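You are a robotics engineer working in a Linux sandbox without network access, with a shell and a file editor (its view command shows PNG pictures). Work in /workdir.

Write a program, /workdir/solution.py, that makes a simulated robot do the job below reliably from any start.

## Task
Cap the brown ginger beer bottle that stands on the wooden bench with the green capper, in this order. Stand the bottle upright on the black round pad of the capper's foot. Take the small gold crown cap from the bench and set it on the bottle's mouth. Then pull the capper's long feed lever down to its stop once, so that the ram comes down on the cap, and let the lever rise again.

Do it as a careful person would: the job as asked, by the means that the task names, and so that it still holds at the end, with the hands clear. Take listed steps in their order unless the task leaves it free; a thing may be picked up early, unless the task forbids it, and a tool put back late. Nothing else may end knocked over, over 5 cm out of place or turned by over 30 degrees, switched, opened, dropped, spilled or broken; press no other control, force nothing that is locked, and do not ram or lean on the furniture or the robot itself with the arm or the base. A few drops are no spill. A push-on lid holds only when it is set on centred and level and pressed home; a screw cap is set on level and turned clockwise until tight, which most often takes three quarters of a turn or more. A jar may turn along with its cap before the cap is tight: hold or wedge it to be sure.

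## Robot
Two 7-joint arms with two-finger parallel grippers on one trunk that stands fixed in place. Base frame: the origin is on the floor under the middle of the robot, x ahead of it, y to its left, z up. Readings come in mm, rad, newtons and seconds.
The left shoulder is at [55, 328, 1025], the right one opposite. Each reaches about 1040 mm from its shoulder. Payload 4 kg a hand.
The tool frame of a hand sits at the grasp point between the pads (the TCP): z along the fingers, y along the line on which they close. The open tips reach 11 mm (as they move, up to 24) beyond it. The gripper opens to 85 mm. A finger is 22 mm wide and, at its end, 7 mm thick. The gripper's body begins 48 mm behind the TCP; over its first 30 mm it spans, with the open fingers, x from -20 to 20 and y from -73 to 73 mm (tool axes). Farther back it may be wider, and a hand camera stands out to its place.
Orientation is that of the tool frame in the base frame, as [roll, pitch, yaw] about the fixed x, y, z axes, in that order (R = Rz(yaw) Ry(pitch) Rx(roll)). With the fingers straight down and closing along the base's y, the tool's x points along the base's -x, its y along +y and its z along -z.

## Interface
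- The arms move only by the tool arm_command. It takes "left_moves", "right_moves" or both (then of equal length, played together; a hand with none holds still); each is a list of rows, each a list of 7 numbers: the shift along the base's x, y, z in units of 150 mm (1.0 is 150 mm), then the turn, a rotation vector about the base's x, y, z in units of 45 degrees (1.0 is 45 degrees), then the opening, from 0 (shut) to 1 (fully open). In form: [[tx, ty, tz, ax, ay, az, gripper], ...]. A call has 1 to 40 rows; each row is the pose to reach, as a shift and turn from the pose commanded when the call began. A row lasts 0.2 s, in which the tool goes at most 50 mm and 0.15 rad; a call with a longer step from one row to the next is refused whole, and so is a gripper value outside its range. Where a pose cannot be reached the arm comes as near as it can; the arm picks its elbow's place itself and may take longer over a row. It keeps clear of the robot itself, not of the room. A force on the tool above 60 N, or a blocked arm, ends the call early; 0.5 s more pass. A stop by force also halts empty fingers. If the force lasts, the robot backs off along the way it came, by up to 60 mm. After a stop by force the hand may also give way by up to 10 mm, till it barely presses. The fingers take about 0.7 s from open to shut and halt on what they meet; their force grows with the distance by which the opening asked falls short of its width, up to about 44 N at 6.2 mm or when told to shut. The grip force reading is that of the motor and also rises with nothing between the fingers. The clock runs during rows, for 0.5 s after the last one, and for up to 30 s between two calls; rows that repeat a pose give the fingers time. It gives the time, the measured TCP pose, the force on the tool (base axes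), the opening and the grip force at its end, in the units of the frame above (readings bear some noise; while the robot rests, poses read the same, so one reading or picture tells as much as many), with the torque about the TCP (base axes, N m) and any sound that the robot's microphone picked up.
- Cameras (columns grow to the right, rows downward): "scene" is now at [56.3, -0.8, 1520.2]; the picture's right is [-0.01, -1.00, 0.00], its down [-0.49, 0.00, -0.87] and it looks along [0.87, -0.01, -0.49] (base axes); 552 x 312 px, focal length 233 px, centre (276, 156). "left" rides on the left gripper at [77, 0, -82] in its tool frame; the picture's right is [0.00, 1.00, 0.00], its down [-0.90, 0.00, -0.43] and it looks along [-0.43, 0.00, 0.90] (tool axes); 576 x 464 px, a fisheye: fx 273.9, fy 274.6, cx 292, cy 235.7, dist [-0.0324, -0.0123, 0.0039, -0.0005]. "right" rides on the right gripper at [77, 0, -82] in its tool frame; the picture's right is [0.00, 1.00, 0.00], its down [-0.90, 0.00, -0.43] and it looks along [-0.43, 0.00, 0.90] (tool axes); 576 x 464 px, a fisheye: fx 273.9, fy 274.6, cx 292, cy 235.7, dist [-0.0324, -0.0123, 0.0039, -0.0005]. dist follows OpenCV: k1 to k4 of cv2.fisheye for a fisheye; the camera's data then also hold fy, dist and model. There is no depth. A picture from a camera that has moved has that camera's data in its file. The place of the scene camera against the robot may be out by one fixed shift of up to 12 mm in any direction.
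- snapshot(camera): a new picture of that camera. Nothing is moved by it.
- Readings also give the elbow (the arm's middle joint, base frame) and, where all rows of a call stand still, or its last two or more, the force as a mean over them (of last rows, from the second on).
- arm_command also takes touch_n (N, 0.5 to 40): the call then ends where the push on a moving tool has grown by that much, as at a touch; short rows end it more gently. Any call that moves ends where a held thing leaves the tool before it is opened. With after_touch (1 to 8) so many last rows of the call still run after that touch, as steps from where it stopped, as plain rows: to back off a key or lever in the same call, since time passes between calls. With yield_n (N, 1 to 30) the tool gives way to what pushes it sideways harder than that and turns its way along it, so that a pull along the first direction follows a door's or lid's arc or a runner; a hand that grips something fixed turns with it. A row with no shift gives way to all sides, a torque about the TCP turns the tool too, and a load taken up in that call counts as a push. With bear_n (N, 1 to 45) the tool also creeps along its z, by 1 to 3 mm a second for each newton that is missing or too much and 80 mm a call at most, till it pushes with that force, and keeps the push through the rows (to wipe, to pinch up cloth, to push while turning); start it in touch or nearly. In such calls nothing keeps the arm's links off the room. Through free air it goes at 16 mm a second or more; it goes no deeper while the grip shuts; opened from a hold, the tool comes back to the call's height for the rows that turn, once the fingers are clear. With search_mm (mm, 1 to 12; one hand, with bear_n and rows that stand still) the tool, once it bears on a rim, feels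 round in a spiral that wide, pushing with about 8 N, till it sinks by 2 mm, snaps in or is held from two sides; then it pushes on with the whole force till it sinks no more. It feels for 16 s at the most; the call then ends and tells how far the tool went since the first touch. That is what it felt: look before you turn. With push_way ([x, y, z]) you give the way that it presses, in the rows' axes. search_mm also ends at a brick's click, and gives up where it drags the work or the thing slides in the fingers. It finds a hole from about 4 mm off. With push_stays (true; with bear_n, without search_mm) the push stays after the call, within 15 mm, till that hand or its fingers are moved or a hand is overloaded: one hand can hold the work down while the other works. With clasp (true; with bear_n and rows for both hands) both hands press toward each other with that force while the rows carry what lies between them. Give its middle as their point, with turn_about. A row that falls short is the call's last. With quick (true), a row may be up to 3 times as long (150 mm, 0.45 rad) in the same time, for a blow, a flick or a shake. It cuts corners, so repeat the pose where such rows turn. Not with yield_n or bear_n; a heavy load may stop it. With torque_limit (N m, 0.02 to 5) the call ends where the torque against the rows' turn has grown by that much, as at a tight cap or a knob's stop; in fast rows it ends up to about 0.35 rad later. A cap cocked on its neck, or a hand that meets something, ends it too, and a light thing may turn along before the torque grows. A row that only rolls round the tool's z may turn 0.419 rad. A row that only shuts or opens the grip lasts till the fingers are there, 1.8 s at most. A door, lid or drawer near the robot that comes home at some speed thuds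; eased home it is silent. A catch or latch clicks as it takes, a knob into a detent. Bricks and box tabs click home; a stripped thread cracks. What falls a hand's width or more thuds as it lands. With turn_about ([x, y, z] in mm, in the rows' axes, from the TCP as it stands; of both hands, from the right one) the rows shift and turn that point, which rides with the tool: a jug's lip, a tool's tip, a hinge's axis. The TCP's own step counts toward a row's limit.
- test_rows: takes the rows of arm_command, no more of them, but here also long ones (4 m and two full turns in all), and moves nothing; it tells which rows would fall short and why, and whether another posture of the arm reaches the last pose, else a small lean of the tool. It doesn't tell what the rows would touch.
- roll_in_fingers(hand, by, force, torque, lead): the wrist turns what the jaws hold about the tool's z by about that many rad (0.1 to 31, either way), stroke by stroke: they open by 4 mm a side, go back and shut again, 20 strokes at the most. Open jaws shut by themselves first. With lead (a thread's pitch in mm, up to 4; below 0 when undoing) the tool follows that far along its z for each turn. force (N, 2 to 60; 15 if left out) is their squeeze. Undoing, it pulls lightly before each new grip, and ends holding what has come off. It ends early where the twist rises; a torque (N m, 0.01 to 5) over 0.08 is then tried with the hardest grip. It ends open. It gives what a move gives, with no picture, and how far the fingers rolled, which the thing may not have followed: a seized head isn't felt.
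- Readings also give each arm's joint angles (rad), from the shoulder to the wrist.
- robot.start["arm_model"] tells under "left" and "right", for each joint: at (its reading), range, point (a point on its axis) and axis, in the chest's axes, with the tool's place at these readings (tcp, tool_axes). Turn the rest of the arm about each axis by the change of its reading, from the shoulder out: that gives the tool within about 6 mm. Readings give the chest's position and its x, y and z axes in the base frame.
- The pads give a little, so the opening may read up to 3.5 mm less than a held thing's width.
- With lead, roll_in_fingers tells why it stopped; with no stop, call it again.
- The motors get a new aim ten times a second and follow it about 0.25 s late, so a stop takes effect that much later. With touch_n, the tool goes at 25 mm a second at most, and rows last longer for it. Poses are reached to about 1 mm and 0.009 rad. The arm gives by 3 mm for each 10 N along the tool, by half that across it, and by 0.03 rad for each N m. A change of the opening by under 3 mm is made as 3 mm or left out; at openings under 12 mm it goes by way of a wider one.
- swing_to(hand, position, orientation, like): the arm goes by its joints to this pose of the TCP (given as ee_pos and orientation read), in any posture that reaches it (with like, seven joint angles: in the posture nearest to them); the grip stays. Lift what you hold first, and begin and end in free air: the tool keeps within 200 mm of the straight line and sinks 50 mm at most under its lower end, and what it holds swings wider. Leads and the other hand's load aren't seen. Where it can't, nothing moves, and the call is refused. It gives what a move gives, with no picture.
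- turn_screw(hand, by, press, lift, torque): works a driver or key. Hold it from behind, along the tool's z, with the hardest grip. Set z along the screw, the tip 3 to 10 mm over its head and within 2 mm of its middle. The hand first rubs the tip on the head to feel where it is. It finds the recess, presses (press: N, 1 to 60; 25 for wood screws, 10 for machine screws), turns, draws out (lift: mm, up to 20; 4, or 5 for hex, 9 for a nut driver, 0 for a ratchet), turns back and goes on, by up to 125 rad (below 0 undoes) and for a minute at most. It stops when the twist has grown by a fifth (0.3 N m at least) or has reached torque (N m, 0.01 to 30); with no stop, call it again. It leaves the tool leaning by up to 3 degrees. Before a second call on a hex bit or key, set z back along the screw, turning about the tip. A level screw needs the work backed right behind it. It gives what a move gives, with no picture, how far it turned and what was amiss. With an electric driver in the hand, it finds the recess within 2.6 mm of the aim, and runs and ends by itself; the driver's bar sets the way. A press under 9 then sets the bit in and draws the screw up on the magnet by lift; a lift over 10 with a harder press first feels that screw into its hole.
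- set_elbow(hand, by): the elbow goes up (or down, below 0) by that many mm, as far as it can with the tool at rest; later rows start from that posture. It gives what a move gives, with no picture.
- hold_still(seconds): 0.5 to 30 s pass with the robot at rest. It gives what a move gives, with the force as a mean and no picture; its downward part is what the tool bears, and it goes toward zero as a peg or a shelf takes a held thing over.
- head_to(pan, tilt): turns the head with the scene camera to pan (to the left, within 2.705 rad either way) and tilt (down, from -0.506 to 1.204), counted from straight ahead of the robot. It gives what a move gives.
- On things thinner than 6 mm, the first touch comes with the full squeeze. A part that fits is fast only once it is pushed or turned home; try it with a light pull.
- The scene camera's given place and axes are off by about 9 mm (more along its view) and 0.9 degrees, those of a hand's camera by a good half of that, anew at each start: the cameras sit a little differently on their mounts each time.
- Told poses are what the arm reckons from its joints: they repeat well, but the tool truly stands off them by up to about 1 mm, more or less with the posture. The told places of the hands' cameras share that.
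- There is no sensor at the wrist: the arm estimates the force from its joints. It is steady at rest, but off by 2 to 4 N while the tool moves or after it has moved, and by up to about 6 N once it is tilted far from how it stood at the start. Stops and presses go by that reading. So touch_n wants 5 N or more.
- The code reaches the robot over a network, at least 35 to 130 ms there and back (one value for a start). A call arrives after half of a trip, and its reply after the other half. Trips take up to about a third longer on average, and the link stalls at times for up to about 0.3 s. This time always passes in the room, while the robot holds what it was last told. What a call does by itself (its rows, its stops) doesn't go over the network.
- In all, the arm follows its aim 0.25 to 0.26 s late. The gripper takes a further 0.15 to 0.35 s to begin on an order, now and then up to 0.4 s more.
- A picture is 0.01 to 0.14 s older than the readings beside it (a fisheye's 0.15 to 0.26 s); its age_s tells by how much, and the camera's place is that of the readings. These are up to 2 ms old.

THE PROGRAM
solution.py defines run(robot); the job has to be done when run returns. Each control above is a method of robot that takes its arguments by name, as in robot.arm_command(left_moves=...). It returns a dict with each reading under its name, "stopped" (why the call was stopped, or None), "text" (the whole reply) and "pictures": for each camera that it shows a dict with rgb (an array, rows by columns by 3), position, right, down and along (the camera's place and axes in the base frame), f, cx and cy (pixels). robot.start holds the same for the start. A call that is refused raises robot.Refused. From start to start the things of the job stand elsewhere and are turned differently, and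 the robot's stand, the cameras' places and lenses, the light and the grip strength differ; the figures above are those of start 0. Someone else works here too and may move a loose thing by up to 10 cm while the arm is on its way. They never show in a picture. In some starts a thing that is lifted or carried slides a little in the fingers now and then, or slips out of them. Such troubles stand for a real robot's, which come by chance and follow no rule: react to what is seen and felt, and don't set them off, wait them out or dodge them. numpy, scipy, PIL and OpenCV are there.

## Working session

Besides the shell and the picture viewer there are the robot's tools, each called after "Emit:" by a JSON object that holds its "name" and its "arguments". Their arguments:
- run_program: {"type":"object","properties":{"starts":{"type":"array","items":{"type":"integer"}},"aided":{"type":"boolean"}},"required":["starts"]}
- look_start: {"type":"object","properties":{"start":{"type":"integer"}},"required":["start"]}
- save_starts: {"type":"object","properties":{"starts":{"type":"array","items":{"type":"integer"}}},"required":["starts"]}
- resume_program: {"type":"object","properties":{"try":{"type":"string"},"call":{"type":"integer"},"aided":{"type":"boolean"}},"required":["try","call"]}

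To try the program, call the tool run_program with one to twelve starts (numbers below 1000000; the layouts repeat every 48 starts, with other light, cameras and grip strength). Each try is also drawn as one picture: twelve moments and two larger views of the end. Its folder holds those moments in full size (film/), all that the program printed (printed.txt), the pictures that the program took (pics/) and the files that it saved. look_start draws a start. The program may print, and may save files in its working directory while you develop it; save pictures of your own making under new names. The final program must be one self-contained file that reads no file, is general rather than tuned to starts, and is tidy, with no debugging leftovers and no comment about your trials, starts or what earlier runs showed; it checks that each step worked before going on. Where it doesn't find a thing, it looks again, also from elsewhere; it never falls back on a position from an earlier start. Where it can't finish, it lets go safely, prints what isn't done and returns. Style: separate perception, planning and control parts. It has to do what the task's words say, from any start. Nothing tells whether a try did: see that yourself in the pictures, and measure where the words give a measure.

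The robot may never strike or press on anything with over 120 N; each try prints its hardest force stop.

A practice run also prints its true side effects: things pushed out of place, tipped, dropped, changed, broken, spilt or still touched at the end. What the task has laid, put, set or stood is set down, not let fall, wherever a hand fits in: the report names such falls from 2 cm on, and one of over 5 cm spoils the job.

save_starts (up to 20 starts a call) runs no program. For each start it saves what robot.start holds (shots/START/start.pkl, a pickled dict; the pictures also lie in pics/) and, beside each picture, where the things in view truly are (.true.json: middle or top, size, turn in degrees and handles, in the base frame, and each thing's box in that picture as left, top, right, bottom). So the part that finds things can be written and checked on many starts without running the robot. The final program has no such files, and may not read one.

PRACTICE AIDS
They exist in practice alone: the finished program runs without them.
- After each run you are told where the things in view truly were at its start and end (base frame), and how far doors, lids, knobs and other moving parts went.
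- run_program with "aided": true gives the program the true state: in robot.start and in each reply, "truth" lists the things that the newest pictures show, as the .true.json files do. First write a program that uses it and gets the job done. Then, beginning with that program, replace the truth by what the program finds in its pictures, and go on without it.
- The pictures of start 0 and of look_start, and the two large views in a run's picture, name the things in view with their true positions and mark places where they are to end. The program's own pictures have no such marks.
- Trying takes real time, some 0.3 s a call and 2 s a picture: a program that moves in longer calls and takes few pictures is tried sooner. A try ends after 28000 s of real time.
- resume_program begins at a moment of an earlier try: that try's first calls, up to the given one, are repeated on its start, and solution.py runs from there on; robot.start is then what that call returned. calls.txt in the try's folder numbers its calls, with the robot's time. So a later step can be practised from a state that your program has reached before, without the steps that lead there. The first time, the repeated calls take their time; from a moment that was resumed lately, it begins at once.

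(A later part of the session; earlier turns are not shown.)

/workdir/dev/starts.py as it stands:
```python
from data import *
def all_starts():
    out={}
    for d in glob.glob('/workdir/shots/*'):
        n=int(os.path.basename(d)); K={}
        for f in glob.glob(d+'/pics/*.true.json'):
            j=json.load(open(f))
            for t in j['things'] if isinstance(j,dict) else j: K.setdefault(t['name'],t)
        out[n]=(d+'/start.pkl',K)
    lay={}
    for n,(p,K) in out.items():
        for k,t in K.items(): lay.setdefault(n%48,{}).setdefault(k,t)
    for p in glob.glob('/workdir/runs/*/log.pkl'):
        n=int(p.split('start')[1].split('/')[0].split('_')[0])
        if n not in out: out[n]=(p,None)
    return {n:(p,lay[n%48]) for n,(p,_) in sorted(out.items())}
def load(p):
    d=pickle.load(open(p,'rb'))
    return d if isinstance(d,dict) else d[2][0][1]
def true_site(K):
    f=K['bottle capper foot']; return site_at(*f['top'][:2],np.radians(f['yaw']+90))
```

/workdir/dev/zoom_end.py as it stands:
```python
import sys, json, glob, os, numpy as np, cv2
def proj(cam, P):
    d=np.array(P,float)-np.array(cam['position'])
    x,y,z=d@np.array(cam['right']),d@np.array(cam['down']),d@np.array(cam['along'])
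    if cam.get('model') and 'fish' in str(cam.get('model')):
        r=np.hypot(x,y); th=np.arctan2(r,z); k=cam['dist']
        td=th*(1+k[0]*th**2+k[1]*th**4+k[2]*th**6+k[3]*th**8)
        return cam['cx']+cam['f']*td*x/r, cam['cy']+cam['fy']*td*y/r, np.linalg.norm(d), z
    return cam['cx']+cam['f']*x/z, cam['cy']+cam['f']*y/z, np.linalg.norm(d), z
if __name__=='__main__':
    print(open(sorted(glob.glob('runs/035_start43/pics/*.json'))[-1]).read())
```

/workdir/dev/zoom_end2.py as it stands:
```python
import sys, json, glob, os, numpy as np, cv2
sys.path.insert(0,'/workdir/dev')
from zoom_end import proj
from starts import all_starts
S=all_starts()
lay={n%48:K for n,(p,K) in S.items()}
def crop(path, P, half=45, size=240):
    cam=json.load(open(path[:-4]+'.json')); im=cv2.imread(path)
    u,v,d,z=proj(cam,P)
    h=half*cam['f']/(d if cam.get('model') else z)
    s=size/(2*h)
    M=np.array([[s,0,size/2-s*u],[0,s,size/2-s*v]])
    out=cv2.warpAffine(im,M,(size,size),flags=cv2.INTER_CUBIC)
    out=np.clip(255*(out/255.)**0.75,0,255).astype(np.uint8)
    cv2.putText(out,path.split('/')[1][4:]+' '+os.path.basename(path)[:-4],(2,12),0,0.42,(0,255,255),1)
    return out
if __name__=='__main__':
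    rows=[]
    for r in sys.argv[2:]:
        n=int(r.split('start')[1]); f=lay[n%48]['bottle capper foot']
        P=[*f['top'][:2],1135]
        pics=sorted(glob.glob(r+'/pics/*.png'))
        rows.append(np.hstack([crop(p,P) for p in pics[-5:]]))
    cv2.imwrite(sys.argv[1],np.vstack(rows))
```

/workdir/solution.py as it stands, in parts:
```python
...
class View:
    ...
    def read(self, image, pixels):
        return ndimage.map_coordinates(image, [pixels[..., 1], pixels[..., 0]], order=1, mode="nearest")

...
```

Emit:
{"name": "run_program", "arguments": {"starts": [3024,3027,3029,3032,3035,3038,3041,3049,3051,3057,3064,3067]}}

```text
start 3024: the program ran to its end; ended at 156 s after 82 calls; force stops 0; side effects: none; picture: runs/041_start3024/film.png
truly, at the start (base frame, mm): ginger beer bottle middle [622.0, 103.0, 1011.0], turned -54.0 degrees; bottle capper foot top [651.0, 255.0, 923.0], turned -45.0 degrees; crown cap middle [750.0, 66.0, 908.0], turned -44.0 degrees; left ginger beer bottle's neck top [622.0, 103.0, 1111.0], turned -54.0 degrees; bottle capper lever middle [676.0, 234.0, 1378.0], turned to -0.0 degrees (shut 0.0, open 85.0); jam jar middle [399.0, -344.0, 1209.0], turned -159.0 degrees; jam jar middle [470.0, -274.0, 1209.0], turned -179.0 degrees; jam jar middle [327.0, -421.0, 1209.0], turned -143.0 degrees; jam jar middle [469.0, -424.0, 1209.0], turned -118.0 degrees; jam jar middle [538.0, -351.0, 1209.0], turned -85.0 degrees; fruit press plate middle [332.0, 516.0, 1250.0], slid to 0.0 (shut 0.0, open 172.0); fruit press crank middle [298.0, 482.0, 1312.0], turned to 0.0 degrees (shut 0.0, open 360.0); jam jar middle [396.0, -494.0, 1209.0], turned -113.0 degrees; capper ram middle [651.0, 255.0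, 1232.0], slid to -0.0 (shut 0.0, open 50.0); strawberry middle [619.0, 506.0, 925.0], turned -133.0 degrees; strawberry middle [616.0, 537.0, 923.0], turned 137.0 degrees
truly, at the end (base frame, mm): ginger beer bottle middle [650.0, 254.0, 1029.0], turned -36.0 degrees; bottle capper foot top [651.0, 255.0, 923.0], turned -45.0 degrees; left ginger beer bottle's neck top [650.0, 254.0, 1129.0], turned -36.0 degrees; bottle capper lever middle [676.0, 234.0, 1378.0], turned to -0.0 degrees (shut 0.0, open 85.0); capper ram middle [651.0, 255.0, 1232.0], slid to 0.0 (shut 0.0, open 50.0); fruit press crank middle [298.0, 482.0, 1312.0], turned to 0.0 degrees (shut 0.0, open 360.0); fruit press plate middle [332.0, 516.0, 1250.0], slid to 0.0 (shut 0.0, open 172.0); can crusher lever middle [888.0, -34.0, 1346.0], turned to -0.0 degrees (shut 0.0, open 85.0)
truly, parts that move: bottle capper lever turns from 0 (shut) to 85 (open) degrees: -0 at the start, -0 to 54.8 on the way, -0 at the end; fruit press plate slides from 0 (shut) to 172 (open) mm: 0 at the start, 0 to 0 on the way, 0 at the end; fruit press crank turns from 0 (shut) to 360 (open) degrees: 0 at the start, 0 to 0 on the way, 0 at the end; capper ram slides from 0 (shut) to 50 (open) mm: -0 at the start, -0 to 32.2 on the way, 0 at the end; can crusher ram slides from 0 (shut) to 115 (open) mm: -0 at the start, -0 to -0 on the way, -0 at the end; can crusher lever turns from 0 (shut) to 85 (open) degrees: -0 at the start, -0 to -0 on the way, -0 at the end; hops jar clip turns from 0 (shut) to 80 (open) degrees: -0 at the start, -0 to -0 on the way, -0 at the end; hops jar lid turns from 0 (shut) to 125 (open) degrees: -0 at the start, -0 to -0 on the way, -0 at the end
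Done: the bottle stands capped on the pad.

start 3027: the program ran to its end; ended at 190 s after 101 calls; force stops 0; side effects: none; picture: runs/041_start3027/film.png
truly, at the start (base frame, mm): ginger beer bottle middle [476.0, 251.0, 1011.0], turned -95.0 degrees; bottle capper foot top [686.0, 290.0, 923.0], turned -45.0 degrees; crown cap middle [707.0, 21.0, 908.0], turned -24.0 degrees; left ginger beer bottle's neck top [476.0, 251.0, 1111.0], turned -95.0 degrees; bottle capper lever middle [712.0, 270.0, 1378.0], turned to -0.0 degrees (shut 0.0, open 85.0); jam jar middle [434.0, -309.0, 1209.0], turned -159.0 degrees; jam jar middle [362.0, -385.0, 1209.0], turned -143.0 degrees; jam jar middle [505.0, -239.0, 1209.0], turned -179.0 degrees; jam jar middle [504.0, -389.0, 1209.0], turned -118.0 degrees; jam jar middle [431.0, -458.0, 1209.0], turned -113.0 degrees; jam jar middle [286.0, -457.0, 1209.0], turned -179.0 degrees; jam jar middle [574.0, -316.0, 1209.0], turned -85.0 degrees; fruit press plate middle [368.0, 552.0, 1250.0], slid to 0.0 (shut 0.0, open 172.0); fruit press crank middle [334.0, 517.0, 1312.0], turned to 0.0 degrees (shut 0.0, open 360.0); jam jar middle [359.0, -531.0, 1209.0], turned -131.0 degrees; capper ram middle [686.0, 290.0, 1232.0], slid to -0.0 (shut 0.0, open 50.0)
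truly, at the end (base frame, mm): ginger beer bottle middle [685.0, 289.0, 1029.0], turned -110.0 degrees; bottle capper foot top [686.0, 290.0, 923.0], turned -45.0 degrees; left ginger beer bottle's neck top [685.0, 289.0, 1129.0], turned -110.0 degrees; bottle capper lever middle [712.0, 270.0, 1378.0], turned to -0.0 degrees (shut 0.0, open 85.0); capper ram middle [686.0, 290.0, 1232.0], slid to 0.0 (shut 0.0, open 50.0); food tin middle [504.0, -240.0, 895.0], turned -142.0 degrees; jam jar middle [505.0, -239.0, 1209.0], turned -179.0 degrees; fruit press crank middle [334.0, 517.0, 1312.0], turned to 0.0 degrees (shut 0.0, open 360.0); food tin middle [431.0, -312.0, 895.0], turned -180.0 degrees; fruit press plate middle [368.0, 552.0, 1250.0], slid to 0.0 (shut 0.0, open 172.0); can crusher lever middle [924.0, 1.0, 1346.0], turned to -0.0 degrees (shut 0.0, open 85.0); food tin middle [578.0, -315.0, 895.0], turned -168.0 degrees; jam jar middle [434.0, -309.0, 1209.0], turned -159.0 degrees
truly, parts that move: bottle capper lever turns from 0 (shut) to 85 (open) degrees: -0 at the start, -0 to 54.8 on the way, -0 at the end; fruit press plate slides from 0 (shut) to 172 (open) mm: 0 at the start, 0 to 0 on the way, 0 at the end; fruit press crank turns from 0 (shut) to 360 (open) degrees: 0 at the start, 0 to 0 on the way, 0 at the end; capper ram slides from 0 (shut) to 50 (open) mm: -0 at the start, -0 to 32.2 on the way, 0 at the end; can crusher ram slides from 0 (shut) to 115 (open) mm: -0 at the start, -0 to -0 on the way, -0 at the end; can crusher lever turns from 0 (shut) to 85 (open) degrees: -0 at the start, -0 to -0 on the way, -0 at the end
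Could not set the cap on the bottle yet: stopped in row 5 (right hand): the held thing left the tool; the commanded pose is now the measured one
Done: the bottle stands capped on the pad.

start 3029: the program ran to its end; ended at 155 s after 82 calls; force stops 0; side effects: none; picture: runs/041_start3029/film.png
truly, at the start (base frame, mm): ginger beer bottle middle [454.0, 206.0, 1011.0], turned -129.0 degrees; bottle capper foot top [651.0, 255.0, 923.0], turned -45.0 degrees; crown cap middle [485.0, 85.0, 908.0], turned 48.0 degrees; left ginger beer bottle's neck top [454.0, 206.0, 1111.0], turned -129.0 degrees; bottle capper lever middle [676.0, 234.0, 1378.0], turned to -0.0 degrees (shut 0.0, open 85.0); jam jar middle [399.0, -344.0, 1209.0], turned -159.0 degrees; jam jar middle [470.0, -274.0, 1209.0], turned -179.0 degrees; jam jar middle [327.0, -421.0, 1209.0], turned -143.0 degrees; jam jar middle [469.0, -424.0, 1209.0], turned -118.0 degrees; jam jar middle [538.0, -351.0, 1209.0], turned -85.0 degrees; fruit press plate middle [332.0, 516.0, 1250.0], slid to 0.0 (shut 0.0, open 172.0); jam jar middle [396.0, -494.0, 1209.0], turned -113.0 degrees; storage jar middle [471.0, -297.0, 1550.0], turned -139.0 degrees; capper ram middle [651.0, 255.0, 1232.0], slid to -0.0 (shut 0.0, open 50.0); strawberry middle [619.0, 506.0, 925.0], turned -133.0 degrees; berry bowl middle [636.0, 523.0, 926.0], turned -135.0 degrees
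truly, at the end (base frame, mm): ginger beer bottle middle [648.0, 254.0, 1029.0], turned -159.0 degrees; bottle capper foot top [651.0, 255.0, 923.0], turned -45.0 degrees; crown cap middle [-49497.0, -76650.0, -99996.0], turned 77.0 degrees; left ginger beer bottle's neck top [648.0, 254.0, 1129.0], turned -159.0 degrees; bottle capper lever middle [676.0, 234.0, 1378.0], turned to -0.0 degrees (shut 0.0, open 85.0); capper ram middle [651.0, 255.0, 1232.0], slid to 0.0 (shut 0.0, open 50.0); fruit press crank middle [298.0, 482.0, 1312.0], turned to 0.0 degrees (shut 0.0, open 360.0); food tin middle [468.0, -276.0, 895.0], turned -142.0 degrees; fruit press plate middle [332.0, 516.0, 1250.0], slid to 0.0 (shut 0.0, open 172.0); jam jar middle [470.0, -274.0, 1209.0], turned -179.0 degrees; food tin middle [396.0, -347.0, 895.0], turned -180.0 degrees; can crusher lever middle [888.0, -34.0, 1346.0], turned to -0.0 degrees (shut 0.0, open 85.0)
truly, parts that move: bottle capper lever turns from 0 (shut) to 85 (open) degrees: -0 at the start, -0 to 54.8 on the way, -0 at the end; fruit press plate slides from 0 (shut) to 172 (open) mm: 0 at the start, 0 to 0 on the way, 0 at the end; capper ram slides from 0 (shut) to 50 (open) mm: -0 at the start, -0 to 32.3 on the way, 0 at the end; can crusher ram slides from 0 (shut) to 115 (open) mm: -0 at the start, -0 to -0 on the way, -0 at the end; fruit press crank turns from 0 (shut) to 360 (open) degrees: 0 at the start, 0 to 0 on the way, 0 at the end; can crusher lever turns from 0 (shut) to 85 (open) degrees: -0 at the start, -0 to -0 on the way, -0 at the end
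Done: the bottle stands capped on the pad.

start 3032: the program ran to its end; ended at 189 s after 105 calls; force stops 0; side effects: none; picture: runs/041_start3032/film.png
truly, at the start (base frame, mm): ginger beer bottle middle [440.0, 355.0, 1011.0], turned -30.0 degrees; bottle capper foot top [686.0, 290.0, 923.0], turned -45.0 degrees; crown cap middle [808.0, 80.0, 908.0], turned 99.0 degrees; left ginger beer bottle's neck top [440.0, 355.0, 1111.0], turned -30.0 degrees; bottle capper lever middle [712.0, 270.0, 1378.0], turned to -0.0 degrees (shut 0.0, open 85.0); jam jar middle [434.0, -309.0, 1209.0], turned -159.0 degrees; jam jar middle [362.0, -385.0, 1209.0], turned -143.0 degrees; jam jar middle [505.0, -239.0, 1209.0], turned -179.0 degrees; jam jar middle [504.0, -389.0, 1209.0], turned -118.0 degrees; jam jar middle [431.0, -458.0, 1209.0], turned -113.0 degrees; jam jar middle [286.0, -457.0, 1209.0], turned -179.0 degrees; jam jar middle [574.0, -316.0, 1209.0], turned -85.0 degrees; fruit press plate middle [368.0, 552.0, 1250.0], slid to 0.0 (shut 0.0, open 172.0); fruit press crank middle [334.0, 517.0, 1312.0], turned to 0.0 degrees (shut 0.0, open 360.0); jam jar middle [359.0, -531.0, 1209.0], turned -131.0 degrees; storage jar middle [506.0, -261.0, 1550.0], turned -139.0 degrees
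truly, at the end (base frame, mm): ginger beer bottle middle [685.0, 289.0, 1029.0], turned -55.0 degrees; bottle capper foot top [686.0, 290.0, 923.0], turned -45.0 degrees; crown cap middle [-49462.0, -76615.0, -99996.0], turned 105.0 degrees; left ginger beer bottle's neck top [685.0, 289.0, 1129.0], turned -55.0 degrees; bottle capper lever middle [712.0, 270.0, 1378.0], turned to -0.0 degrees (shut 0.0, open 85.0); jam jar middle [434.0, -309.0, 1209.0], turned -159.0 degrees; jam jar middle [362.0, -385.0, 1209.0], turned -143.0 degrees; jam jar middle [505.0, -239.0, 1209.0], turned -179.0 degrees; jam jar middle [504.0, -389.0, 1209.0], turned -118.0 degrees; jam jar middle [431.0, -458.0, 1209.0], turned -113.0 degrees; jam jar middle [286.0, -457.0, 1209.0], turned -179.0 degrees; jam jar middle [574.0, -316.0, 1209.0], turned -85.0 degrees; pickle jar middle [788.0, 460.0, 1549.0], turned -84.0 degrees; capper ram middle [686.0, 290.0, 1232.0], slid to 0.0 (shut 0.0, open 50.0); pickle jar middle [859.0, 388.0, 1549.0], turned -5.0 degrees; jam jar middle [359.0, -531.0, 1209.0], turned -131.0 degrees
truly, parts that move: bottle capper lever turns from 0 (shut) to 85 (open) degrees: -0 at the start, -0 to 55 on the way, -0 at the end; fruit press plate slides from 0 (shut) to 172 (open) mm: 0 at the start, 0 to 0 on the way, 0 at the end; fruit press crank turns from 0 (shut) to 360 (open) degrees: 0 at the start, 0 to 0 on the way, 0 at the end; capper ram slides from 0 (shut) to 50 (open) mm: -0 at the start, -0 to 32.3 on the way, 0 at the end; can crusher ram slides from 0 (shut) to 115 (open) mm: -0 at the start, -0 to -0 on the way, -0 at the end; can crusher lever turns from 0 (shut) to 85 (open) degrees: -0 at the start, -0 to -0 on the way, -0 at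 the end
Could not set the cap on the bottle yet: stopped in row 7 (left hand): the held thing left the tool; the commanded pose is now the measured one
Done: the bottle stands capped on the pad.

start 3035: the program ran to its end; ended at 306 s after 134 calls; force stops 0; side effects: none; picture: runs/041_start3035/film.png
truly, at the start (base frame, mm): ginger beer bottle middle [462.0, -515.0, 1011.0], turned 55.0 degrees; bottle capper foot top [290.0, -686.0, 923.0], turned -135.0 degrees; crown cap middle [8.0, -742.0, 908.0], turned -71.0 degrees; left ginger beer bottle's neck top [462.0, -515.0, 1111.0], turned 55.0 degrees; bottle capper lever middle [270.0, -712.0, 1378.0], turned to -0.0 degrees (shut 0.0, open 85.0); fruit press plate middle [552.0, -368.0, 1250.0], slid to 0.0 (shut 0.0, open 172.0); fruit press crank middle [517.0, -334.0, 1312.0], turned to 0.0 degrees (shut 0.0, open 360.0); capper ram middle [290.0, -686.0, 1232.0], slid to -0.0 (shut 0.0, open 50.0); strawberry middle [541.0, -654.0, 925.0], turned 137.0 degrees; berry bowl middle [559.0, -672.0, 926.0], turned 135.0 degrees; strawberry middle [538.0, -690.0, 924.0], turned -135.0 degrees
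truly, at the end (base frame, mm): ginger beer bottle middle [290.0, -686.0, 1029.0], turned 42.0 degrees; bottle capper foot top [290.0, -686.0, 923.0], turned -135.0 degrees; left ginger beer bottle's neck top [290.0, -686.0, 1129.0], turned 42.0 degrees; bottle capper lever middle [270.0, -712.0, 1378.0], turned to -0.0 degrees (shut 0.0, open 85.0); capper ram middle [290.0, -686.0, 1232.0], slid to 0.0 (shut 0.0, open 50.0); pickle jar middle [460.0, -788.0, 1549.0], turned -174.0 degrees; hops jar clip middle [515.0, -677.0, 1591.0], turned to -0.0 degrees (shut 0.0, open 80.0); pickle jar middle [388.0, -859.0, 1549.0], turned -95.0 degrees; storage jar middle [551.0, -715.0, 1562.0], turned -137.0 degrees; pickle jar middle [313.0, -929.0, 1549.0], turned -111.0 degrees; hops jar lid middle [551.0, -715.0, 1634.0], turned to -0.0 degrees (shut 0.0, open 125.0); fruit press crank middle [517.0, -334.0, 1312.0], turned to 0.0 degrees (shut 0.0, open 360.0); fruit press plate middle [552.0, -368.0, 1250.0], slid to 0.0 (shut 0.0, open 172.0); can crusher lever middle [1.0, -924.0, 1346.0], turned to -0.0 degrees (shut 0.0, open 85.0)
truly, parts that move: bottle capper lever turns from 0 (shut) to 85 (open) degrees: -0 at the start, -0 to 54.7 on the way, -0 at the end; fruit press plate slides from 0 (shut) to 172 (open) mm: 0 at the start, 0 to 0 on the way, 0 at the end; fruit press crank turns from 0 (shut) to 360 (open) degrees: 0 at the start, 0 to 0 on the way, 0 at the end; capper ram slides from 0 (shut) to 50 (open) mm: -0 at the start, -0 to 32.2 on the way, 0 at the end; hops jar clip turns from 0 (shut) to 80 (open) degrees: -0 at the start, -0 to -0 on the way, -0 at the end; can crusher ram slides from 0 (shut) to 115 (open) mm: -0 at the start, -0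 to -0 on the way, -0 at the end; can crusher lever turns from 0 (shut) to 85 (open) degrees: -0 at the start, -0 to -0 on the way, -0 at the end; yeast jar clip turns from 0 (shut) to 80 (open) degrees: -0 at the start, -0 to -0 on the way, -0 at the end
Could not stand the bottle on the pad yet: the bottle has slipped in the fingers
Done: the bottle stands capped on the pad.

start 3038: the program ran to its end; ended at 159 s after 85 calls; force stops 0; side effects: none; picture: runs/041_start3038/film.png
truly, at the start (base frame, mm): ginger beer bottle middle [544.0, 305.0, 1011.0], turned 2.0 degrees; bottle capper foot top [686.0, 290.0, 923.0], turned -45.0 degrees; crown cap middle [651.0, -4.0, 908.0], turned -25.0 degrees; left ginger beer bottle's neck top [544.0, 305.0, 1111.0], turned 2.0 degrees; bottle capper lever middle [712.0, 270.0, 1378.0], turned to -0.0 degrees (shut 0.0, open 85.0); jam jar middle [434.0, -309.0, 1209.0], turned -159.0 degrees; jam jar middle [362.0, -385.0, 1209.0], turned -143.0 degrees; jam jar middle [505.0, -239.0, 1209.0], turned -179.0 degrees; jam jar middle [504.0, -389.0, 1209.0], turned -118.0 degrees; jam jar middle [431.0, -458.0, 1209.0], turned -113.0 degrees; jam jar middle [286.0, -457.0, 1209.0], turned -179.0 degrees; jam jar middle [574.0, -316.0, 1209.0], turned -85.0 degrees; fruit press plate middle [368.0, 552.0, 1250.0], slid to 0.0 (shut 0.0, open 172.0); fruit press crank middle [334.0, 517.0, 1312.0], turned to 0.0 degrees (shut 0.0, open 360.0); jam jar middle [359.0, -531.0, 1209.0], turned -131.0 degrees; capper ram middle [686.0, 290.0, 1232.0], slid to -0.0 (shut 0.0, open 50.0)
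truly, at the end (base frame, mm): ginger beer bottle middle [686.0, 290.0, 1029.0], turned -29.0 degrees; bottle capper foot top [686.0, 290.0, 923.0], turned -45.0 degrees; crown cap middle [-49462.0, -76615.0, -99997.0], turned 75.0 degrees; left ginger beer bottle's neck top [686.0, 290.0, 1129.0], turned -29.0 degrees; bottle capper lever middle [712.0, 270.0, 1378.0], turned to -0.0 degrees (shut 0.0, open 85.0); jam jar middle [434.0, -309.0, 1209.0], turned -159.0 degrees; jam jar middle [362.0, -385.0, 1209.0], turned -143.0 degrees; jam jar middle [505.0, -239.0, 1209.0], turned -179.0 degrees; jam jar middle [504.0, -389.0, 1209.0], turned -118.0 degrees; pickle jar middle [788.0, 460.0, 1549.0], turned -84.0 degrees; jam jar middle [431.0, -458.0, 1209.0], turned -113.0 degrees; jam jar middle [286.0, -457.0, 1209.0], turned -179.0 degrees; jam jar middle [574.0, -316.0, 1209.0], turned -85.0 degrees; pickle jar middle [859.0, 388.0, 1549.0], turned -5.0 degrees; capper ram middle [686.0, 290.0, 1232.0], slid to 0.0 (shut 0.0, open 50.0); jam jar middle [359.0, -531.0, 1209.0], turned -131.0 degrees
truly, parts that move: bottle capper lever turns from 0 (shut) to 85 (open) degrees: -0 at the start, -0 to 54.8 on the way, -0 at the end; fruit press plate slides from 0 (shut) to 172 (open) mm: 0 at the start, 0 to 0 on the way, 0 at the end; fruit press crank turns from 0 (shut) to 360 (open) degrees: 0 at the start, 0 to 0 on the way, 0 at the end; capper ram slides from 0 (shut) to 50 (open) mm: -0 at the start, -0 to 32.2 on the way, 0 at the end; can crusher ram slides from 0 (shut) to 115 (open) mm: -0 at the start, -0 to -0 on the way, -0 at the end; can crusher lever turns from 0 (shut) to 85 (open) degrees: -0 at the start, -0 to -0 on the way, -0 at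 the end; hops jar clip turns from 0 (shut) to 80 (open) degrees: -0 at the start, -0 to -0 on the way, -0 at the end
Done: the bottle stands capped on the pad.

start 3041: the program ran to its end; ended at 179 s after 89 calls; force stops 0; side effects: none; picture: runs/041_start3041/film.png
truly, at the start (base frame, mm): ginger beer bottle middle [436.0, 293.0, 1011.0], turned -30.0 degrees; bottle capper foot top [651.0, 255.0, 923.0], turned -45.0 degrees; crown cap middle [496.0, 100.0, 908.0], turned 83.0 degrees; left ginger beer bottle's neck top [436.0, 293.0, 1111.0], turned -30.0 degrees; bottle capper lever middle [676.0, 234.0, 1378.0], turned to -0.0 degrees (shut 0.0, open 85.0); jam jar middle [399.0, -344.0, 1209.0], turned -159.0 degrees; jam jar middle [470.0, -274.0, 1209.0], turned -179.0 degrees; jam jar middle [327.0, -421.0, 1209.0], turned -143.0 degrees; jam jar middle [469.0, -424.0, 1209.0], turned -118.0 degrees; jam jar middle [538.0, -351.0, 1209.0], turned -85.0 degrees; fruit press plate middle [332.0, 516.0, 1250.0], slid to 0.0 (shut 0.0, open 172.0); jam jar middle [396.0, -494.0, 1209.0], turned -113.0 degrees; capper ram middle [651.0, 255.0, 1232.0], slid to -0.0 (shut 0.0, open 50.0); strawberry middle [619.0, 506.0, 925.0], turned -133.0 degrees; strawberry middle [616.0, 537.0, 923.0], turned 137.0 degrees; berry bowl middle [636.0, 523.0, 926.0], turned -135.0 degrees
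truly, at the end (base frame, mm): ginger beer bottle middle [653.0, 254.0, 1029.0], turned -60.0 degrees; bottle capper foot top [651.0, 255.0, 923.0], turned -45.0 degrees; crown cap middle [-49497.0, -76650.0, -99997.0], turned 159.0 degrees; left ginger beer bottle's neck top [653.0, 254.0, 1129.0], turned -60.0 degrees; bottle capper lever middle [676.0, 234.0, 1378.0], turned to -0.0 degrees (shut 0.0, open 85.0); food tin middle [468.0, -276.0, 895.0], turned -142.0 degrees; capper ram middle [651.0, 255.0, 1232.0], slid to 0.0 (shut 0.0, open 50.0); food tin middle [396.0, -347.0, 895.0], turned -180.0 degrees; food tin middle [542.0, -350.0, 895.0], turned -168.0 degrees; food tin middle [328.0, -419.0, 895.0], turned 180.0 degrees; jam jar middle [470.0, -274.0, 1209.0], turned -179.0 degrees; food tin middle [468.0, -421.0, 895.0], turned -108.0 degrees; jam jar middle [399.0, -344.0, 1209.0], turned -159.0 degrees; food tin middle [395.0, -491.0, 895.0], turned 178.0 degrees; fruit press crank middle [298.0, 482.0, 1312.0], turned to 0.0 degrees (shut 0.0, open 360.0); porridge oats box middle [443.0, -290.0, 605.0], turned -137.0 degrees
truly, parts that move: bottle capper lever turns from 0 (shut) to 85 (open) degrees: -0 at the start, -0 to 54.8 on the way, -0 at the end; fruit press plate slides from 0 (shut) to 172 (open) mm: 0 at the start, 0 to 0 on the way, 0 at the end; capper ram slides from 0 (shut) to 50 (open) mm: -0 at the start, -0 to 32.2 on the way, 0 at the end; can crusher ram slides from 0 (shut) to 115 (open) mm: -0 at the start, -0 to -0 on the way, -0 at the end; fruit press crank turns from 0 (shut) to 360 (open) degrees: 0 at the start, 0 to 0 on the way, 0 at the end; can crusher lever turns from 0 (shut) to 85 (open) degrees: -0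 at the start, -0 to -0 on the way, -0 at the end
Done: the bottle stands capped on the pad.

start 3049: the program ran to its end; ended at 169 s after 85 calls; force stops 0; side effects: none; picture: runs/041_start3049/film.png
truly, at the start (base frame, mm): ginger beer bottle middle [419.0, 221.0, 1011.0], turned -62.0 degrees; bottle capper foot top [651.0, 255.0, 923.0], turned -45.0 degrees; crown cap middle [750.0, -4.0, 908.0], turned -149.0 degrees; left ginger beer bottle's neck top [419.0, 221.0, 1111.0], turned -62.0 degrees; bottle capper lever middle [676.0, 234.0, 1378.0], turned to -0.0 degrees (shut 0.0, open 85.0); jam jar middle [399.0, -344.0, 1209.0], turned -159.0 degrees; jam jar middle [470.0, -274.0, 1209.0], turned -179.0 degrees; jam jar middle [327.0, -421.0, 1209.0], turned -143.0 degrees; jam jar middle [469.0, -424.0, 1209.0], turned -118.0 degrees; jam jar middle [538.0, -351.0, 1209.0], turned -85.0 degrees; fruit press plate middle [332.0, 516.0, 1250.0], slid to 0.0 (shut 0.0, open 172.0); jam jar middle [396.0, -494.0, 1209.0], turned -113.0 degrees; jam jar middle [251.0, -492.0, 1209.0], turned -179.0 degrees; storage jar middle [471.0, -297.0, 1550.0], turned -139.0 degrees; storage jar middle [384.0, -391.0, 1550.0], turned -133.0 degrees; capper ram middle [651.0, 255.0, 1232.0], slid to -0.0 (shut 0.0, open 50.0)
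truly, at the end (base frame, mm): ginger beer bottle middle [649.0, 255.0, 1029.0], turned -92.0 degrees; bottle capper foot top [651.0, 255.0, 923.0], turned -45.0 degrees; left ginger beer bottle's neck top [649.0, 255.0, 1129.0], turned -92.0 degrees; bottle capper lever middle [676.0, 234.0, 1378.0], turned to -0.0 degrees (shut 0.0, open 85.0); can crusher lever middle [888.0, -34.0, 1346.0], turned to -0.0 degrees (shut 0.0, open 85.0); pickle jar middle [823.0, 353.0, 1549.0], turned -5.0 degrees; capper ram middle [651.0, 255.0, 1232.0], slid to 0.0 (shut 0.0, open 50.0); can crusher ram middle [863.0, -14.0, 1166.0], slid to -0.0 (shut 0.0, open 115.0); pickle jar middle [894.0, 278.0, 1549.0], turned -21.0 degrees; jam jar middle [470.0, -274.0, 1209.0], turned -179.0 degrees; jam jar middle [538.0, -351.0, 1209.0], turned -85.0 degrees; fruit press crank middle [298.0, 482.0, 1312.0], turned to 0.0 degrees (shut 0.0, open 360.0); jam jar middle [399.0, -344.0, 1209.0], turned -159.0 degrees; fruit press plate middle [332.0, 516.0, 1250.0], slid to 0.0 (shut 0.0, open 172.0)
truly, parts that move: bottle capper lever turns from 0 (shut) to 85 (open) degrees: -0 at the start, -0 to 54.8 on the way, -0 at the end; fruit press plate slides from 0 (shut) to 172 (open) mm: 0 at the start, 0 to 0 on the way, 0 at the end; capper ram slides from 0 (shut) to 50 (open) mm: -0 at the start, -0 to 32.2 on the way, 0 at the end; can crusher ram slides from 0 (shut) to 115 (open) mm: -0 at the start, -0 to -0 on the way, -0 at the end; fruit press crank turns from 0 (shut) to 360 (open) degrees: 0 at the start, 0 to 0 on the way, 0 at the end; can crusher lever turns from 0 (shut) to 85 (open) degrees: -0 at the start, -0 to -0 on the way, -0 at the end
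Done: the bottle stands capped on the pad.

start 3051: the program ran to its end; ended at 194 s after 95 calls; force stops 0; side effects: none; picture: runs/041_start3051/film.png
truly, at the start (base frame, mm): ginger beer bottle middle [474.0, 315.0, 1011.0], turned 37.0 degrees; bottle capper foot top [792.0, 255.0, 923.0], turned -45.0 degrees; crown cap middle [808.0, -96.0, 908.0], turned 111.0 degrees; left ginger beer bottle's neck top [474.0, 315.0, 1111.0], turned 37.0 degrees; bottle capper lever middle [818.0, 234.0, 1378.0], turned to -0.0 degrees (shut 0.0, open 85.0); jam jar middle [468.0, -421.0, 1209.0], turned -143.0 degrees; jam jar middle [392.0, -492.0, 1209.0], turned -179.0 degrees; jam jar middle [540.0, -344.0, 1209.0], turned -159.0 degrees; fruit press plate middle [474.0, 516.0, 1250.0], slid to 0.0 (shut 0.0, open 172.0); fruit press crank middle [440.0, 482.0, 1312.0], turned to 0.0 degrees (shut 0.0, open 360.0); jam jar middle [611.0, -274.0, 1209.0], turned -179.0 degrees; jam jar middle [610.0, -424.0, 1209.0], turned -118.0 degrees; food tin middle [470.0, -419.0, 895.0], turned 180.0 degrees; food tin middle [393.0, -491.0, 895.0], turned -89.0 degrees; food tin middle [537.0, -347.0, 895.0], turned -180.0 degrees; jam jar middle [680.0, -351.0, 1209.0], turned -85.0 degrees
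truly, at the end (base frame, mm): ginger beer bottle middle [792.0, 254.0, 1029.0], turned -8.0 degrees; bottle capper foot top [792.0, 255.0, 923.0], turned -45.0 degrees; left ginger beer bottle's neck top [792.0, 254.0, 1129.0], turned -8.0 degrees; bottle capper lever middle [818.0, 234.0, 1378.0], turned to -0.0 degrees (shut 0.0, open 85.0); capper ram middle [792.0, 255.0, 1232.0], slid to 0.0 (shut 0.0, open 50.0); pickle jar middle [894.0, 425.0, 1549.0], turned -84.0 degrees; pickle jar middle [965.0, 353.0, 1549.0], turned -5.0 degrees; pickle jar middle [1036.0, 278.0, 1549.0], turned -21.0 degrees; can crusher ram middle [1004.0, -14.0, 1166.0], slid to -0.0 (shut 0.0, open 115.0); fruit press crank middle [440.0, 482.0, 1312.0], turned to 0.0 degrees (shut 0.0, open 360.0); jam jar middle [611.0, -274.0, 1209.0], turned -179.0 degrees; fruit press plate middle [474.0, 516.0, 1250.0], slid to 0.0 (shut 0.0, open 172.0); can crusher lever middle [1030.0, -34.0, 1346.0], turned to -0.0 degrees (shut 0.0, open 85.0)
truly, parts that move: bottle capper lever turns from 0 (shut) to 85 (open) degrees: -0 at the start, -0 to 54.8 on the way, -0 at the end; fruit press plate slides from 0 (shut) to 172 (open) mm: 0 at the start, 0 to 0 on the way, 0 at the end; fruit press crank turns from 0 (shut) to 360 (open) degrees: 0 at the start, 0 to 0 on the way, 0 at the end; rye jar clip turns from 0 (shut) to 80 (open) degrees: -0 at the start, -0 to -0 on the way, -0 at the end; capper ram slides from 0 (shut) to 50 (open) mm: -0 at the start, -0 to 32.2 on the way, 0 at the end; can crusher ram slides from 0 (shut) to 115 (open) mm: -0 at the start, -0 to -0 on the way, -0 at the end; can crusher lever turns from 0 (shut) to 85 (open) degrees: -0 at the start, -0 to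 -0 on the way, -0 at the end; hops jar clip turns from 0 (shut) to 80 (open) degrees: -0 at the start, -0 to -0 on the way, -0 at the end
Done: the bottle stands capped on the pad.

start 3057: the program ran to its end; ended at 490 s after 246 calls; force stops 0; side effects: none; picture: runs/041_start3057/film.png
truly, at the start (base frame, mm): ginger beer bottle middle [602.0, 379.0, 1011.0], turned -145.0 degrees; bottle capper foot top [721.0, 325.0, 923.0], turned -45.0 degrees; crown cap middle [889.0, 127.0, 908.0], turned -23.0 degrees; left ginger beer bottle's neck top [602.0, 379.0, 1111.0], turned -145.0 degrees; bottle capper lever middle [747.0, 305.0, 1378.0], turned to -0.0 degrees (shut 0.0, open 85.0); jam jar middle [398.0, -350.0, 1209.0], turned -143.0 degrees; jam jar middle [469.0, -274.0, 1209.0], turned -159.0 degrees; jam jar middle [321.0, -421.0, 1209.0], turned -179.0 degrees; jam jar middle [541.0, -204.0, 1209.0], turned -179.0 degrees; jam jar middle [467.0, -423.0, 1209.0], turned -113.0 degrees; jam jar middle [539.0, -353.0, 1209.0], turned -118.0 degrees; jam jar middle [395.0, -495.0, 1209.0], turned -131.0 degrees; jam jar middle [609.0, -280.0, 1209.0], turned -85.0 degrees; jam jar middle [253.0, -491.0, 1209.0], turned -161.0 degrees; fruit press plate middle [403.0, 587.0, 1250.0], slid to 0.0 (shut 0.0, open 172.0); fruit press crank middle [369.0, 553.0, 1312.0], turned to 0.0 degrees (shut 0.0, open 360.0)
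truly, at the end (base frame, mm): ginger beer bottle middle [719.0, 324.0, 1029.0], turned -177.0 degrees; bottle capper foot top [721.0, 325.0, 923.0], turned -45.0 degrees; crown cap middle [-49427.0, -76580.0, -99997.0], turned 106.0 degrees; left ginger beer bottle's neck top [719.0, 324.0, 1129.0], turned -177.0 degrees; bottle capper lever middle [747.0, 305.0, 1378.0], turned to -0.0 degrees (shut 0.0, open 85.0); jam jar middle [398.0, -350.0, 1209.0], turned -143.0 degrees; jam jar middle [469.0, -274.0, 1209.0], turned -159.0 degrees; jam jar middle [321.0, -421.0, 1209.0], turned -179.0 degrees; jam jar middle [541.0, -204.0, 1209.0], turned -179.0 degrees; jam jar middle [467.0, -423.0, 1209.0], turned -113.0 degrees; jam jar middle [539.0, -353.0, 1209.0], turned -118.0 degrees; pickle jar middle [823.0, 496.0, 1549.0], turned -84.0 degrees; pickle jar middle [894.0, 424.0, 1549.0], turned -5.0 degrees; capper ram middle [721.0, 325.0, 1232.0], slid to 0.0 (shut 0.0, open 50.0); jam jar middle [395.0, -495.0, 1209.0], turned -131.0 degrees; jam jar middle [609.0, -280.0, 1209.0], turned -85.0 degrees
truly, parts that move: bottle capper lever turns from 0 (shut) to 85 (open) degrees: -0 at the start, -0 to 54.8 on the way, -0 at the end; fruit press plate slides from 0 (shut) to 172 (open) mm: 0 at the start, 0 to 0 on the way, 0 at the end; fruit press crank turns from 0 (shut) to 360 (open) degrees: 0 at the start, 0 to 0 on the way, 0 at the end; capper ram slides from 0 (shut) to 50 (open) mm: -0 at the start, -0 to 32.2 on the way, 0 at the end; can crusher lever turns from 0 (shut) to 85 (open) degrees: -0 at the start, -0 to -0 on the way, -0 at the end; rye jar clip turns from 0 (shut) to 80 (open) degrees: -0 at the start, -0 to -0 on the way, -0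 at the end; can crusher ram slides from 0 (shut) to 115 (open) mm: -0 at the start, -0 to -0 on the way, -0 at the end
Could not stand the bottle on the pad yet: the bottle has slipped in the fingers
Could not set the cap on the bottle yet: stopped in row 6 (left hand): the held thing left the tool; the commanded pose is now the measured one
Could not set the cap on the bottle yet: stopped in row 5 (left hand): the held thing left the tool; the commanded pose is now the measured one
Done: the bottle stands capped on the pad.

start 3064: the program ran to its end; ended at 206 s after 83 calls; force stops 0; side effects: none; picture: runs/041_start3064/film.png
truly, at the start (base frame, mm): ginger beer bottle middle [277.0, 337.0, 1011.0], turned 11.0 degrees; bottle capper foot top [651.0, 255.0, 923.0], turned -45.0 degrees; crown cap middle [718.0, 103.0, 908.0], turned -120.0 degrees; left ginger beer bottle's neck top [277.0, 337.0, 1111.0], turned 11.0 degrees; bottle capper lever middle [676.0, 234.0, 1378.0], turned to -0.0 degrees (shut 0.0, open 85.0); jam jar middle [399.0, -344.0, 1209.0], turned -159.0 degrees; jam jar middle [470.0, -274.0, 1209.0], turned -179.0 degrees; jam jar middle [327.0, -421.0, 1209.0], turned -143.0 degrees; jam jar middle [469.0, -424.0, 1209.0], turned -118.0 degrees; jam jar middle [538.0, -351.0, 1209.0], turned -85.0 degrees; fruit press plate middle [332.0, 516.0, 1250.0], slid to 0.0 (shut 0.0, open 172.0); jam jar middle [396.0, -494.0, 1209.0], turned -113.0 degrees; capper ram middle [651.0, 255.0, 1232.0], slid to -0.0 (shut 0.0, open 50.0); strawberry middle [619.0, 506.0, 925.0], turned -133.0 degrees; strawberry middle [616.0, 537.0, 923.0], turned 137.0 degrees; berry bowl middle [636.0, 523.0, 926.0],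 turned -135.0 degrees
truly, at the end (base frame, mm): ginger beer bottle middle [649.0, 254.0, 1029.0], turned -14.0 degrees; bottle capper foot top [651.0, 255.0, 923.0], turned -45.0 degrees; left ginger beer bottle's neck top [649.0, 254.0, 1129.0], turned -14.0 degrees; bottle capper lever middle [676.0, 234.0, 1378.0], turned to -0.0 degrees (shut 0.0, open 85.0); capper ram middle [651.0, 255.0, 1232.0], slid to 0.0 (shut 0.0, open 50.0); food tin middle [468.0, -276.0, 895.0], turned -142.0 degrees; fruit press crank middle [298.0, 482.0, 1312.0], turned to 0.0 degrees (shut 0.0, open 360.0); food tin middle [396.0, -347.0, 895.0], turned -180.0 degrees; fruit press plate middle [332.0, 516.0, 1250.0], slid to 0.0 (shut 0.0, open 172.0); can crusher lever middle [888.0, -34.0, 1346.0], turned to -0.0 degrees (shut 0.0, open 85.0); jam jar middle [470.0, -274.0, 1209.0], turned -179.0 degrees
truly, parts that move: bottle capper lever turns from 0 (shut) to 85 (open) degrees: -0 at the start, -0 to 54.8 on the way, -0 at the end; fruit press plate slides from 0 (shut) to 172 (open) mm: 0 at the start, 0 to 0 on the way, 0 at the end; capper ram slides from 0 (shut) to 50 (open) mm: -0 at the start, -0 to 32.3 on the way, 0 at the end; can crusher ram slides from 0 (shut) to 115 (open) mm: -0 at the start, -0 to -0 on the way, -0 at the end; fruit press crank turns from 0 (shut) to 360 (open) degrees: 0 at the start, 0 to 0 on the way, 0 at the end; can crusher lever turns from 0 (shut) to 85 (open) degrees: -0 at the start, -0 to -0 on the way, -0 at the end
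Could not stand the bottle on the pad yet: no free way leads there
Done: the bottle stands capped on the pad.

start 3067: the program ran to its end; ended at 164 s after 88 calls; force stops 0; side effects: none; picture: runs/041_start3067/film.png
truly, at the start (base frame, mm): ginger beer bottle middle [631.0, 276.0, 1011.0], turned 109.0 degrees; bottle capper foot top [792.0, 255.0, 923.0], turned -45.0 degrees; crown cap middle [858.0, -133.0, 908.0], turned 67.0 degrees; left ginger beer bottle's neck top [631.0, 276.0, 1111.0], turned 109.0 degrees; bottle capper lever middle [818.0, 234.0, 1378.0], turned to -0.0 degrees (shut 0.0, open 85.0); jam jar middle [468.0, -421.0, 1209.0], turned -143.0 degrees; jam jar middle [392.0, -492.0, 1209.0], turned -179.0 degrees; jam jar middle [540.0, -344.0, 1209.0], turned -159.0 degrees; fruit press plate middle [474.0, 516.0, 1250.0], slid to 0.0 (shut 0.0, open 172.0); fruit press crank middle [440.0, 482.0, 1312.0], turned to 0.0 degrees (shut 0.0, open 360.0); jam jar middle [611.0, -274.0, 1209.0], turned -179.0 degrees; jam jar middle [610.0, -424.0, 1209.0], turned -118.0 degrees; food tin middle [470.0, -419.0, 895.0], turned 180.0 degrees; food tin middle [393.0, -491.0, 895.0], turned -89.0 degrees; food tin middle [537.0, -347.0, 895.0], turned -180.0 degrees; jam jar middle [680.0, -351.0, 1209.0], turned -85.0 degrees
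truly, at the end (base frame, mm): ginger beer bottle middle [792.0, 255.0, 1029.0], turned 110.0 degrees; bottle capper foot top [792.0, 255.0, 923.0], turned -45.0 degrees; left ginger beer bottle's neck top [792.0, 255.0, 1129.0], turned 110.0 degrees; bottle capper lever middle [818.0, 234.0, 1378.0], turned to -0.0 degrees (shut 0.0, open 85.0); pickle jar middle [894.0, 425.0, 1549.0], turned -84.0 degrees; capper ram middle [792.0, 255.0, 1232.0], slid to 0.0 (shut 0.0, open 50.0); pickle jar middle [965.0, 353.0, 1549.0], turned -5.0 degrees; jam jar middle [611.0, -274.0, 1209.0], turned -179.0 degrees; pickle jar middle [1036.0, 278.0, 1549.0], turned -21.0 degrees; jam jar middle [540.0, -344.0, 1209.0], turned -159.0 degrees; jam jar middle [680.0, -351.0, 1209.0], turned -85.0 degrees; jam jar middle [468.0, -421.0, 1209.0], turned -143.0 degrees; fruit press crank middle [440.0, 482.0, 1312.0], turned to 0.0 degrees (shut 0.0, open 360.0); jam jar middle [610.0, -424.0, 1209.0], turned -118.0 degrees; fruit press plate middle [474.0, 516.0, 1250.0], slid to 0.0 (shut 0.0, open 172.0); can crusher lever middle [1030.0, -34.0, 1346.0], turned to -0.0 degrees (shut 0.0, open 85.0)
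truly, parts that move: bottle capper lever turns from 0 (shut) to 85 (open) degrees: -0 at the start, -0 to 54.9 on the way, -0 at the end; fruit press plate slides from 0 (shut) to 172 (open) mm: 0 at the start, 0 to 0 on the way, 0 at the end; fruit press crank turns from 0 (shut) to 360 (open) degrees: 0 at the start, 0 to 0 on the way, 0 at the end; rye jar clip turns from 0 (shut) to 80 (open) degrees: -0 at the start, -0 to -0 on the way, -0 at the end; capper ram slides from 0 (shut) to 50 (open) mm: -0 at the start, -0 to 32.3 on the way, 0 at the end; can crusher ram slides from 0 (shut) to 115 (open) mm: -0 at the start, -0 to -0 on the way, -0 at the end; can crusher lever turns from 0 (shut) to 85 (open) degrees: -0 at the start, -0 to -0 on the way, -0 at the end; rye jar lid turns from 0 (shut) to 125 (open) degrees: -0 at the start, -0 to -0 on the way, -0 at the end
Done: the bottle stands capped on the pad.
```

```bash
cd /workdir; cmp solution.py dev/cand_041.py && cmp solution.py runs/041_start3067/solution.py && echo "solution.py is the file that ran"; wc -l solution.py; grep -n "#" solution.py | cut -c1-130; grep -n -i "start [0-9]\|trial\|debug\|pickle\|truth\|imwrite" solution.py
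cat > dev/zoom_end3.py <<'EOF'
import sys; sys.path.insert(0,'/workdir/dev')
from zoom_end2 import *
tiles=[]
for r in sorted(glob.glob(sys.argv[1])):
    n=int(r.split('start')[1]); P=[*lay[n%48]['bottle capper foot']['top'][:2],1135]
    pics=sorted(glob.glob(r+'/pics/*.png'))
    num=lambda p:int(os.path.basename(p)[:3])
    k=max(i for i,p in enumerate(pics) if 'scene' in p)
    tiles.append(np.hstack([crop(pics[k-1],P,size=220),crop(pics[-1],P,size=220)]))
cv2.imwrite('/tmp/z.png',np.vstack([np.hstack(tiles[i:i+3]) for i in range(0,len(tiles),3)]))
EOF
python dev/zoom_end3.py 'runs/041_start*'
```

```text
solution.py is the file that ran
2017 solution.py
46:# ======================================================================== geometry
122:# ======================================================================== models
133:# The fixed furniture of the workshop, in the site frame.
157:# Spheres (x, y, z, radius) that cover the hand behind its fingers, in the tool frame.
318:# ======================================================================== perception
779:# ======================================================================== planning
1425:# ======================================================================== control
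1600:# ======================================================================== the job
1649:    # ---------------------------------------------------------------- looking
1752:    # ---------------------------------------------------------------- getting there
1829:    # ---------------------------------------------------------------- handling
1932:    # ---------------------------------------------------------------- the steps
```

View /tmp/z.png

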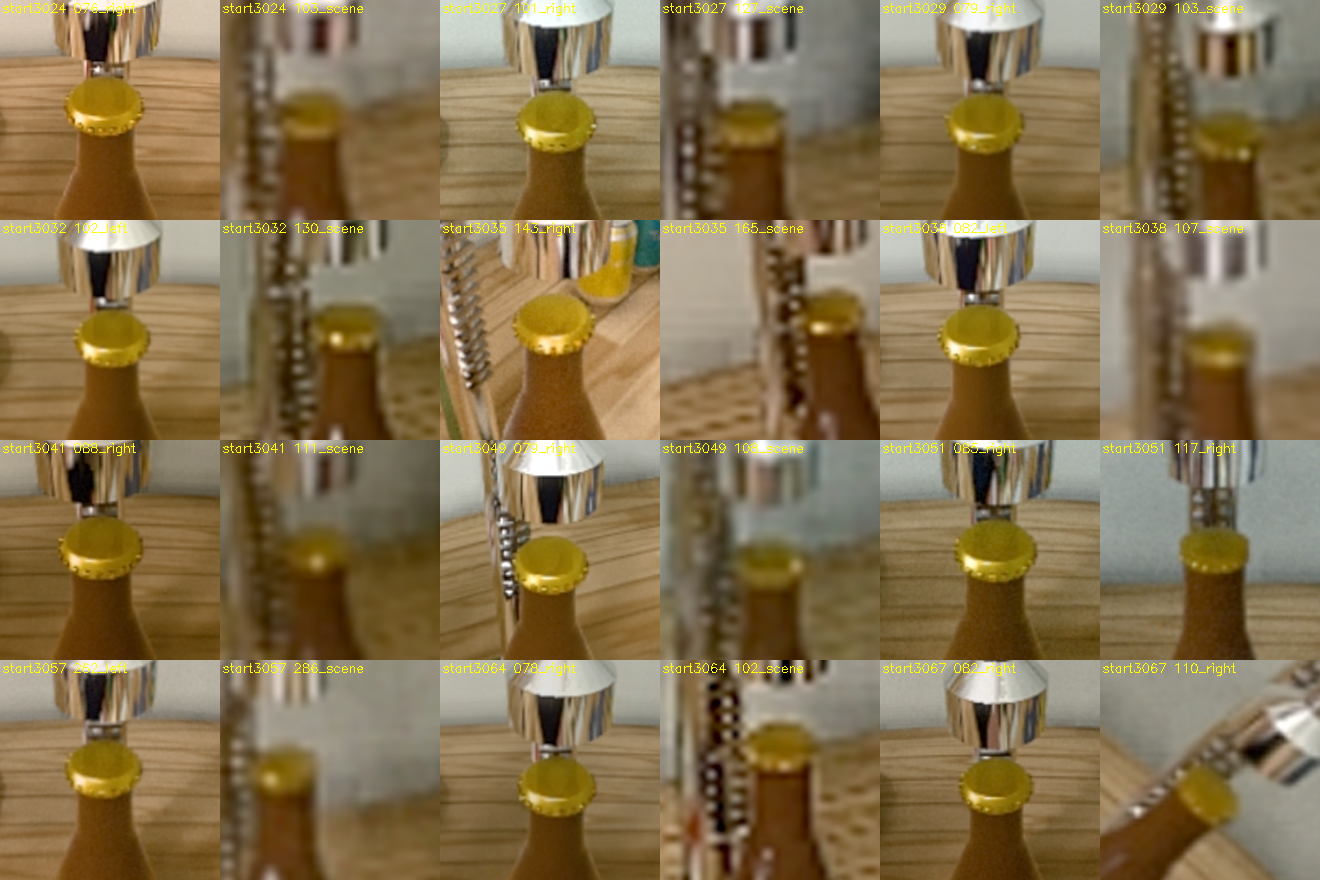

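```bash
cd /workdir && cmp solution.py dev/cand_041.py && echo same && python -c "import ast;ast.parse(open('solution.py').read());print('parses')" && wc -l solution.py && grep -nE "open\(|np\.load|imread|pickle|truth" solution.py | head
```

```text
same
parses
2017 solution.py
```

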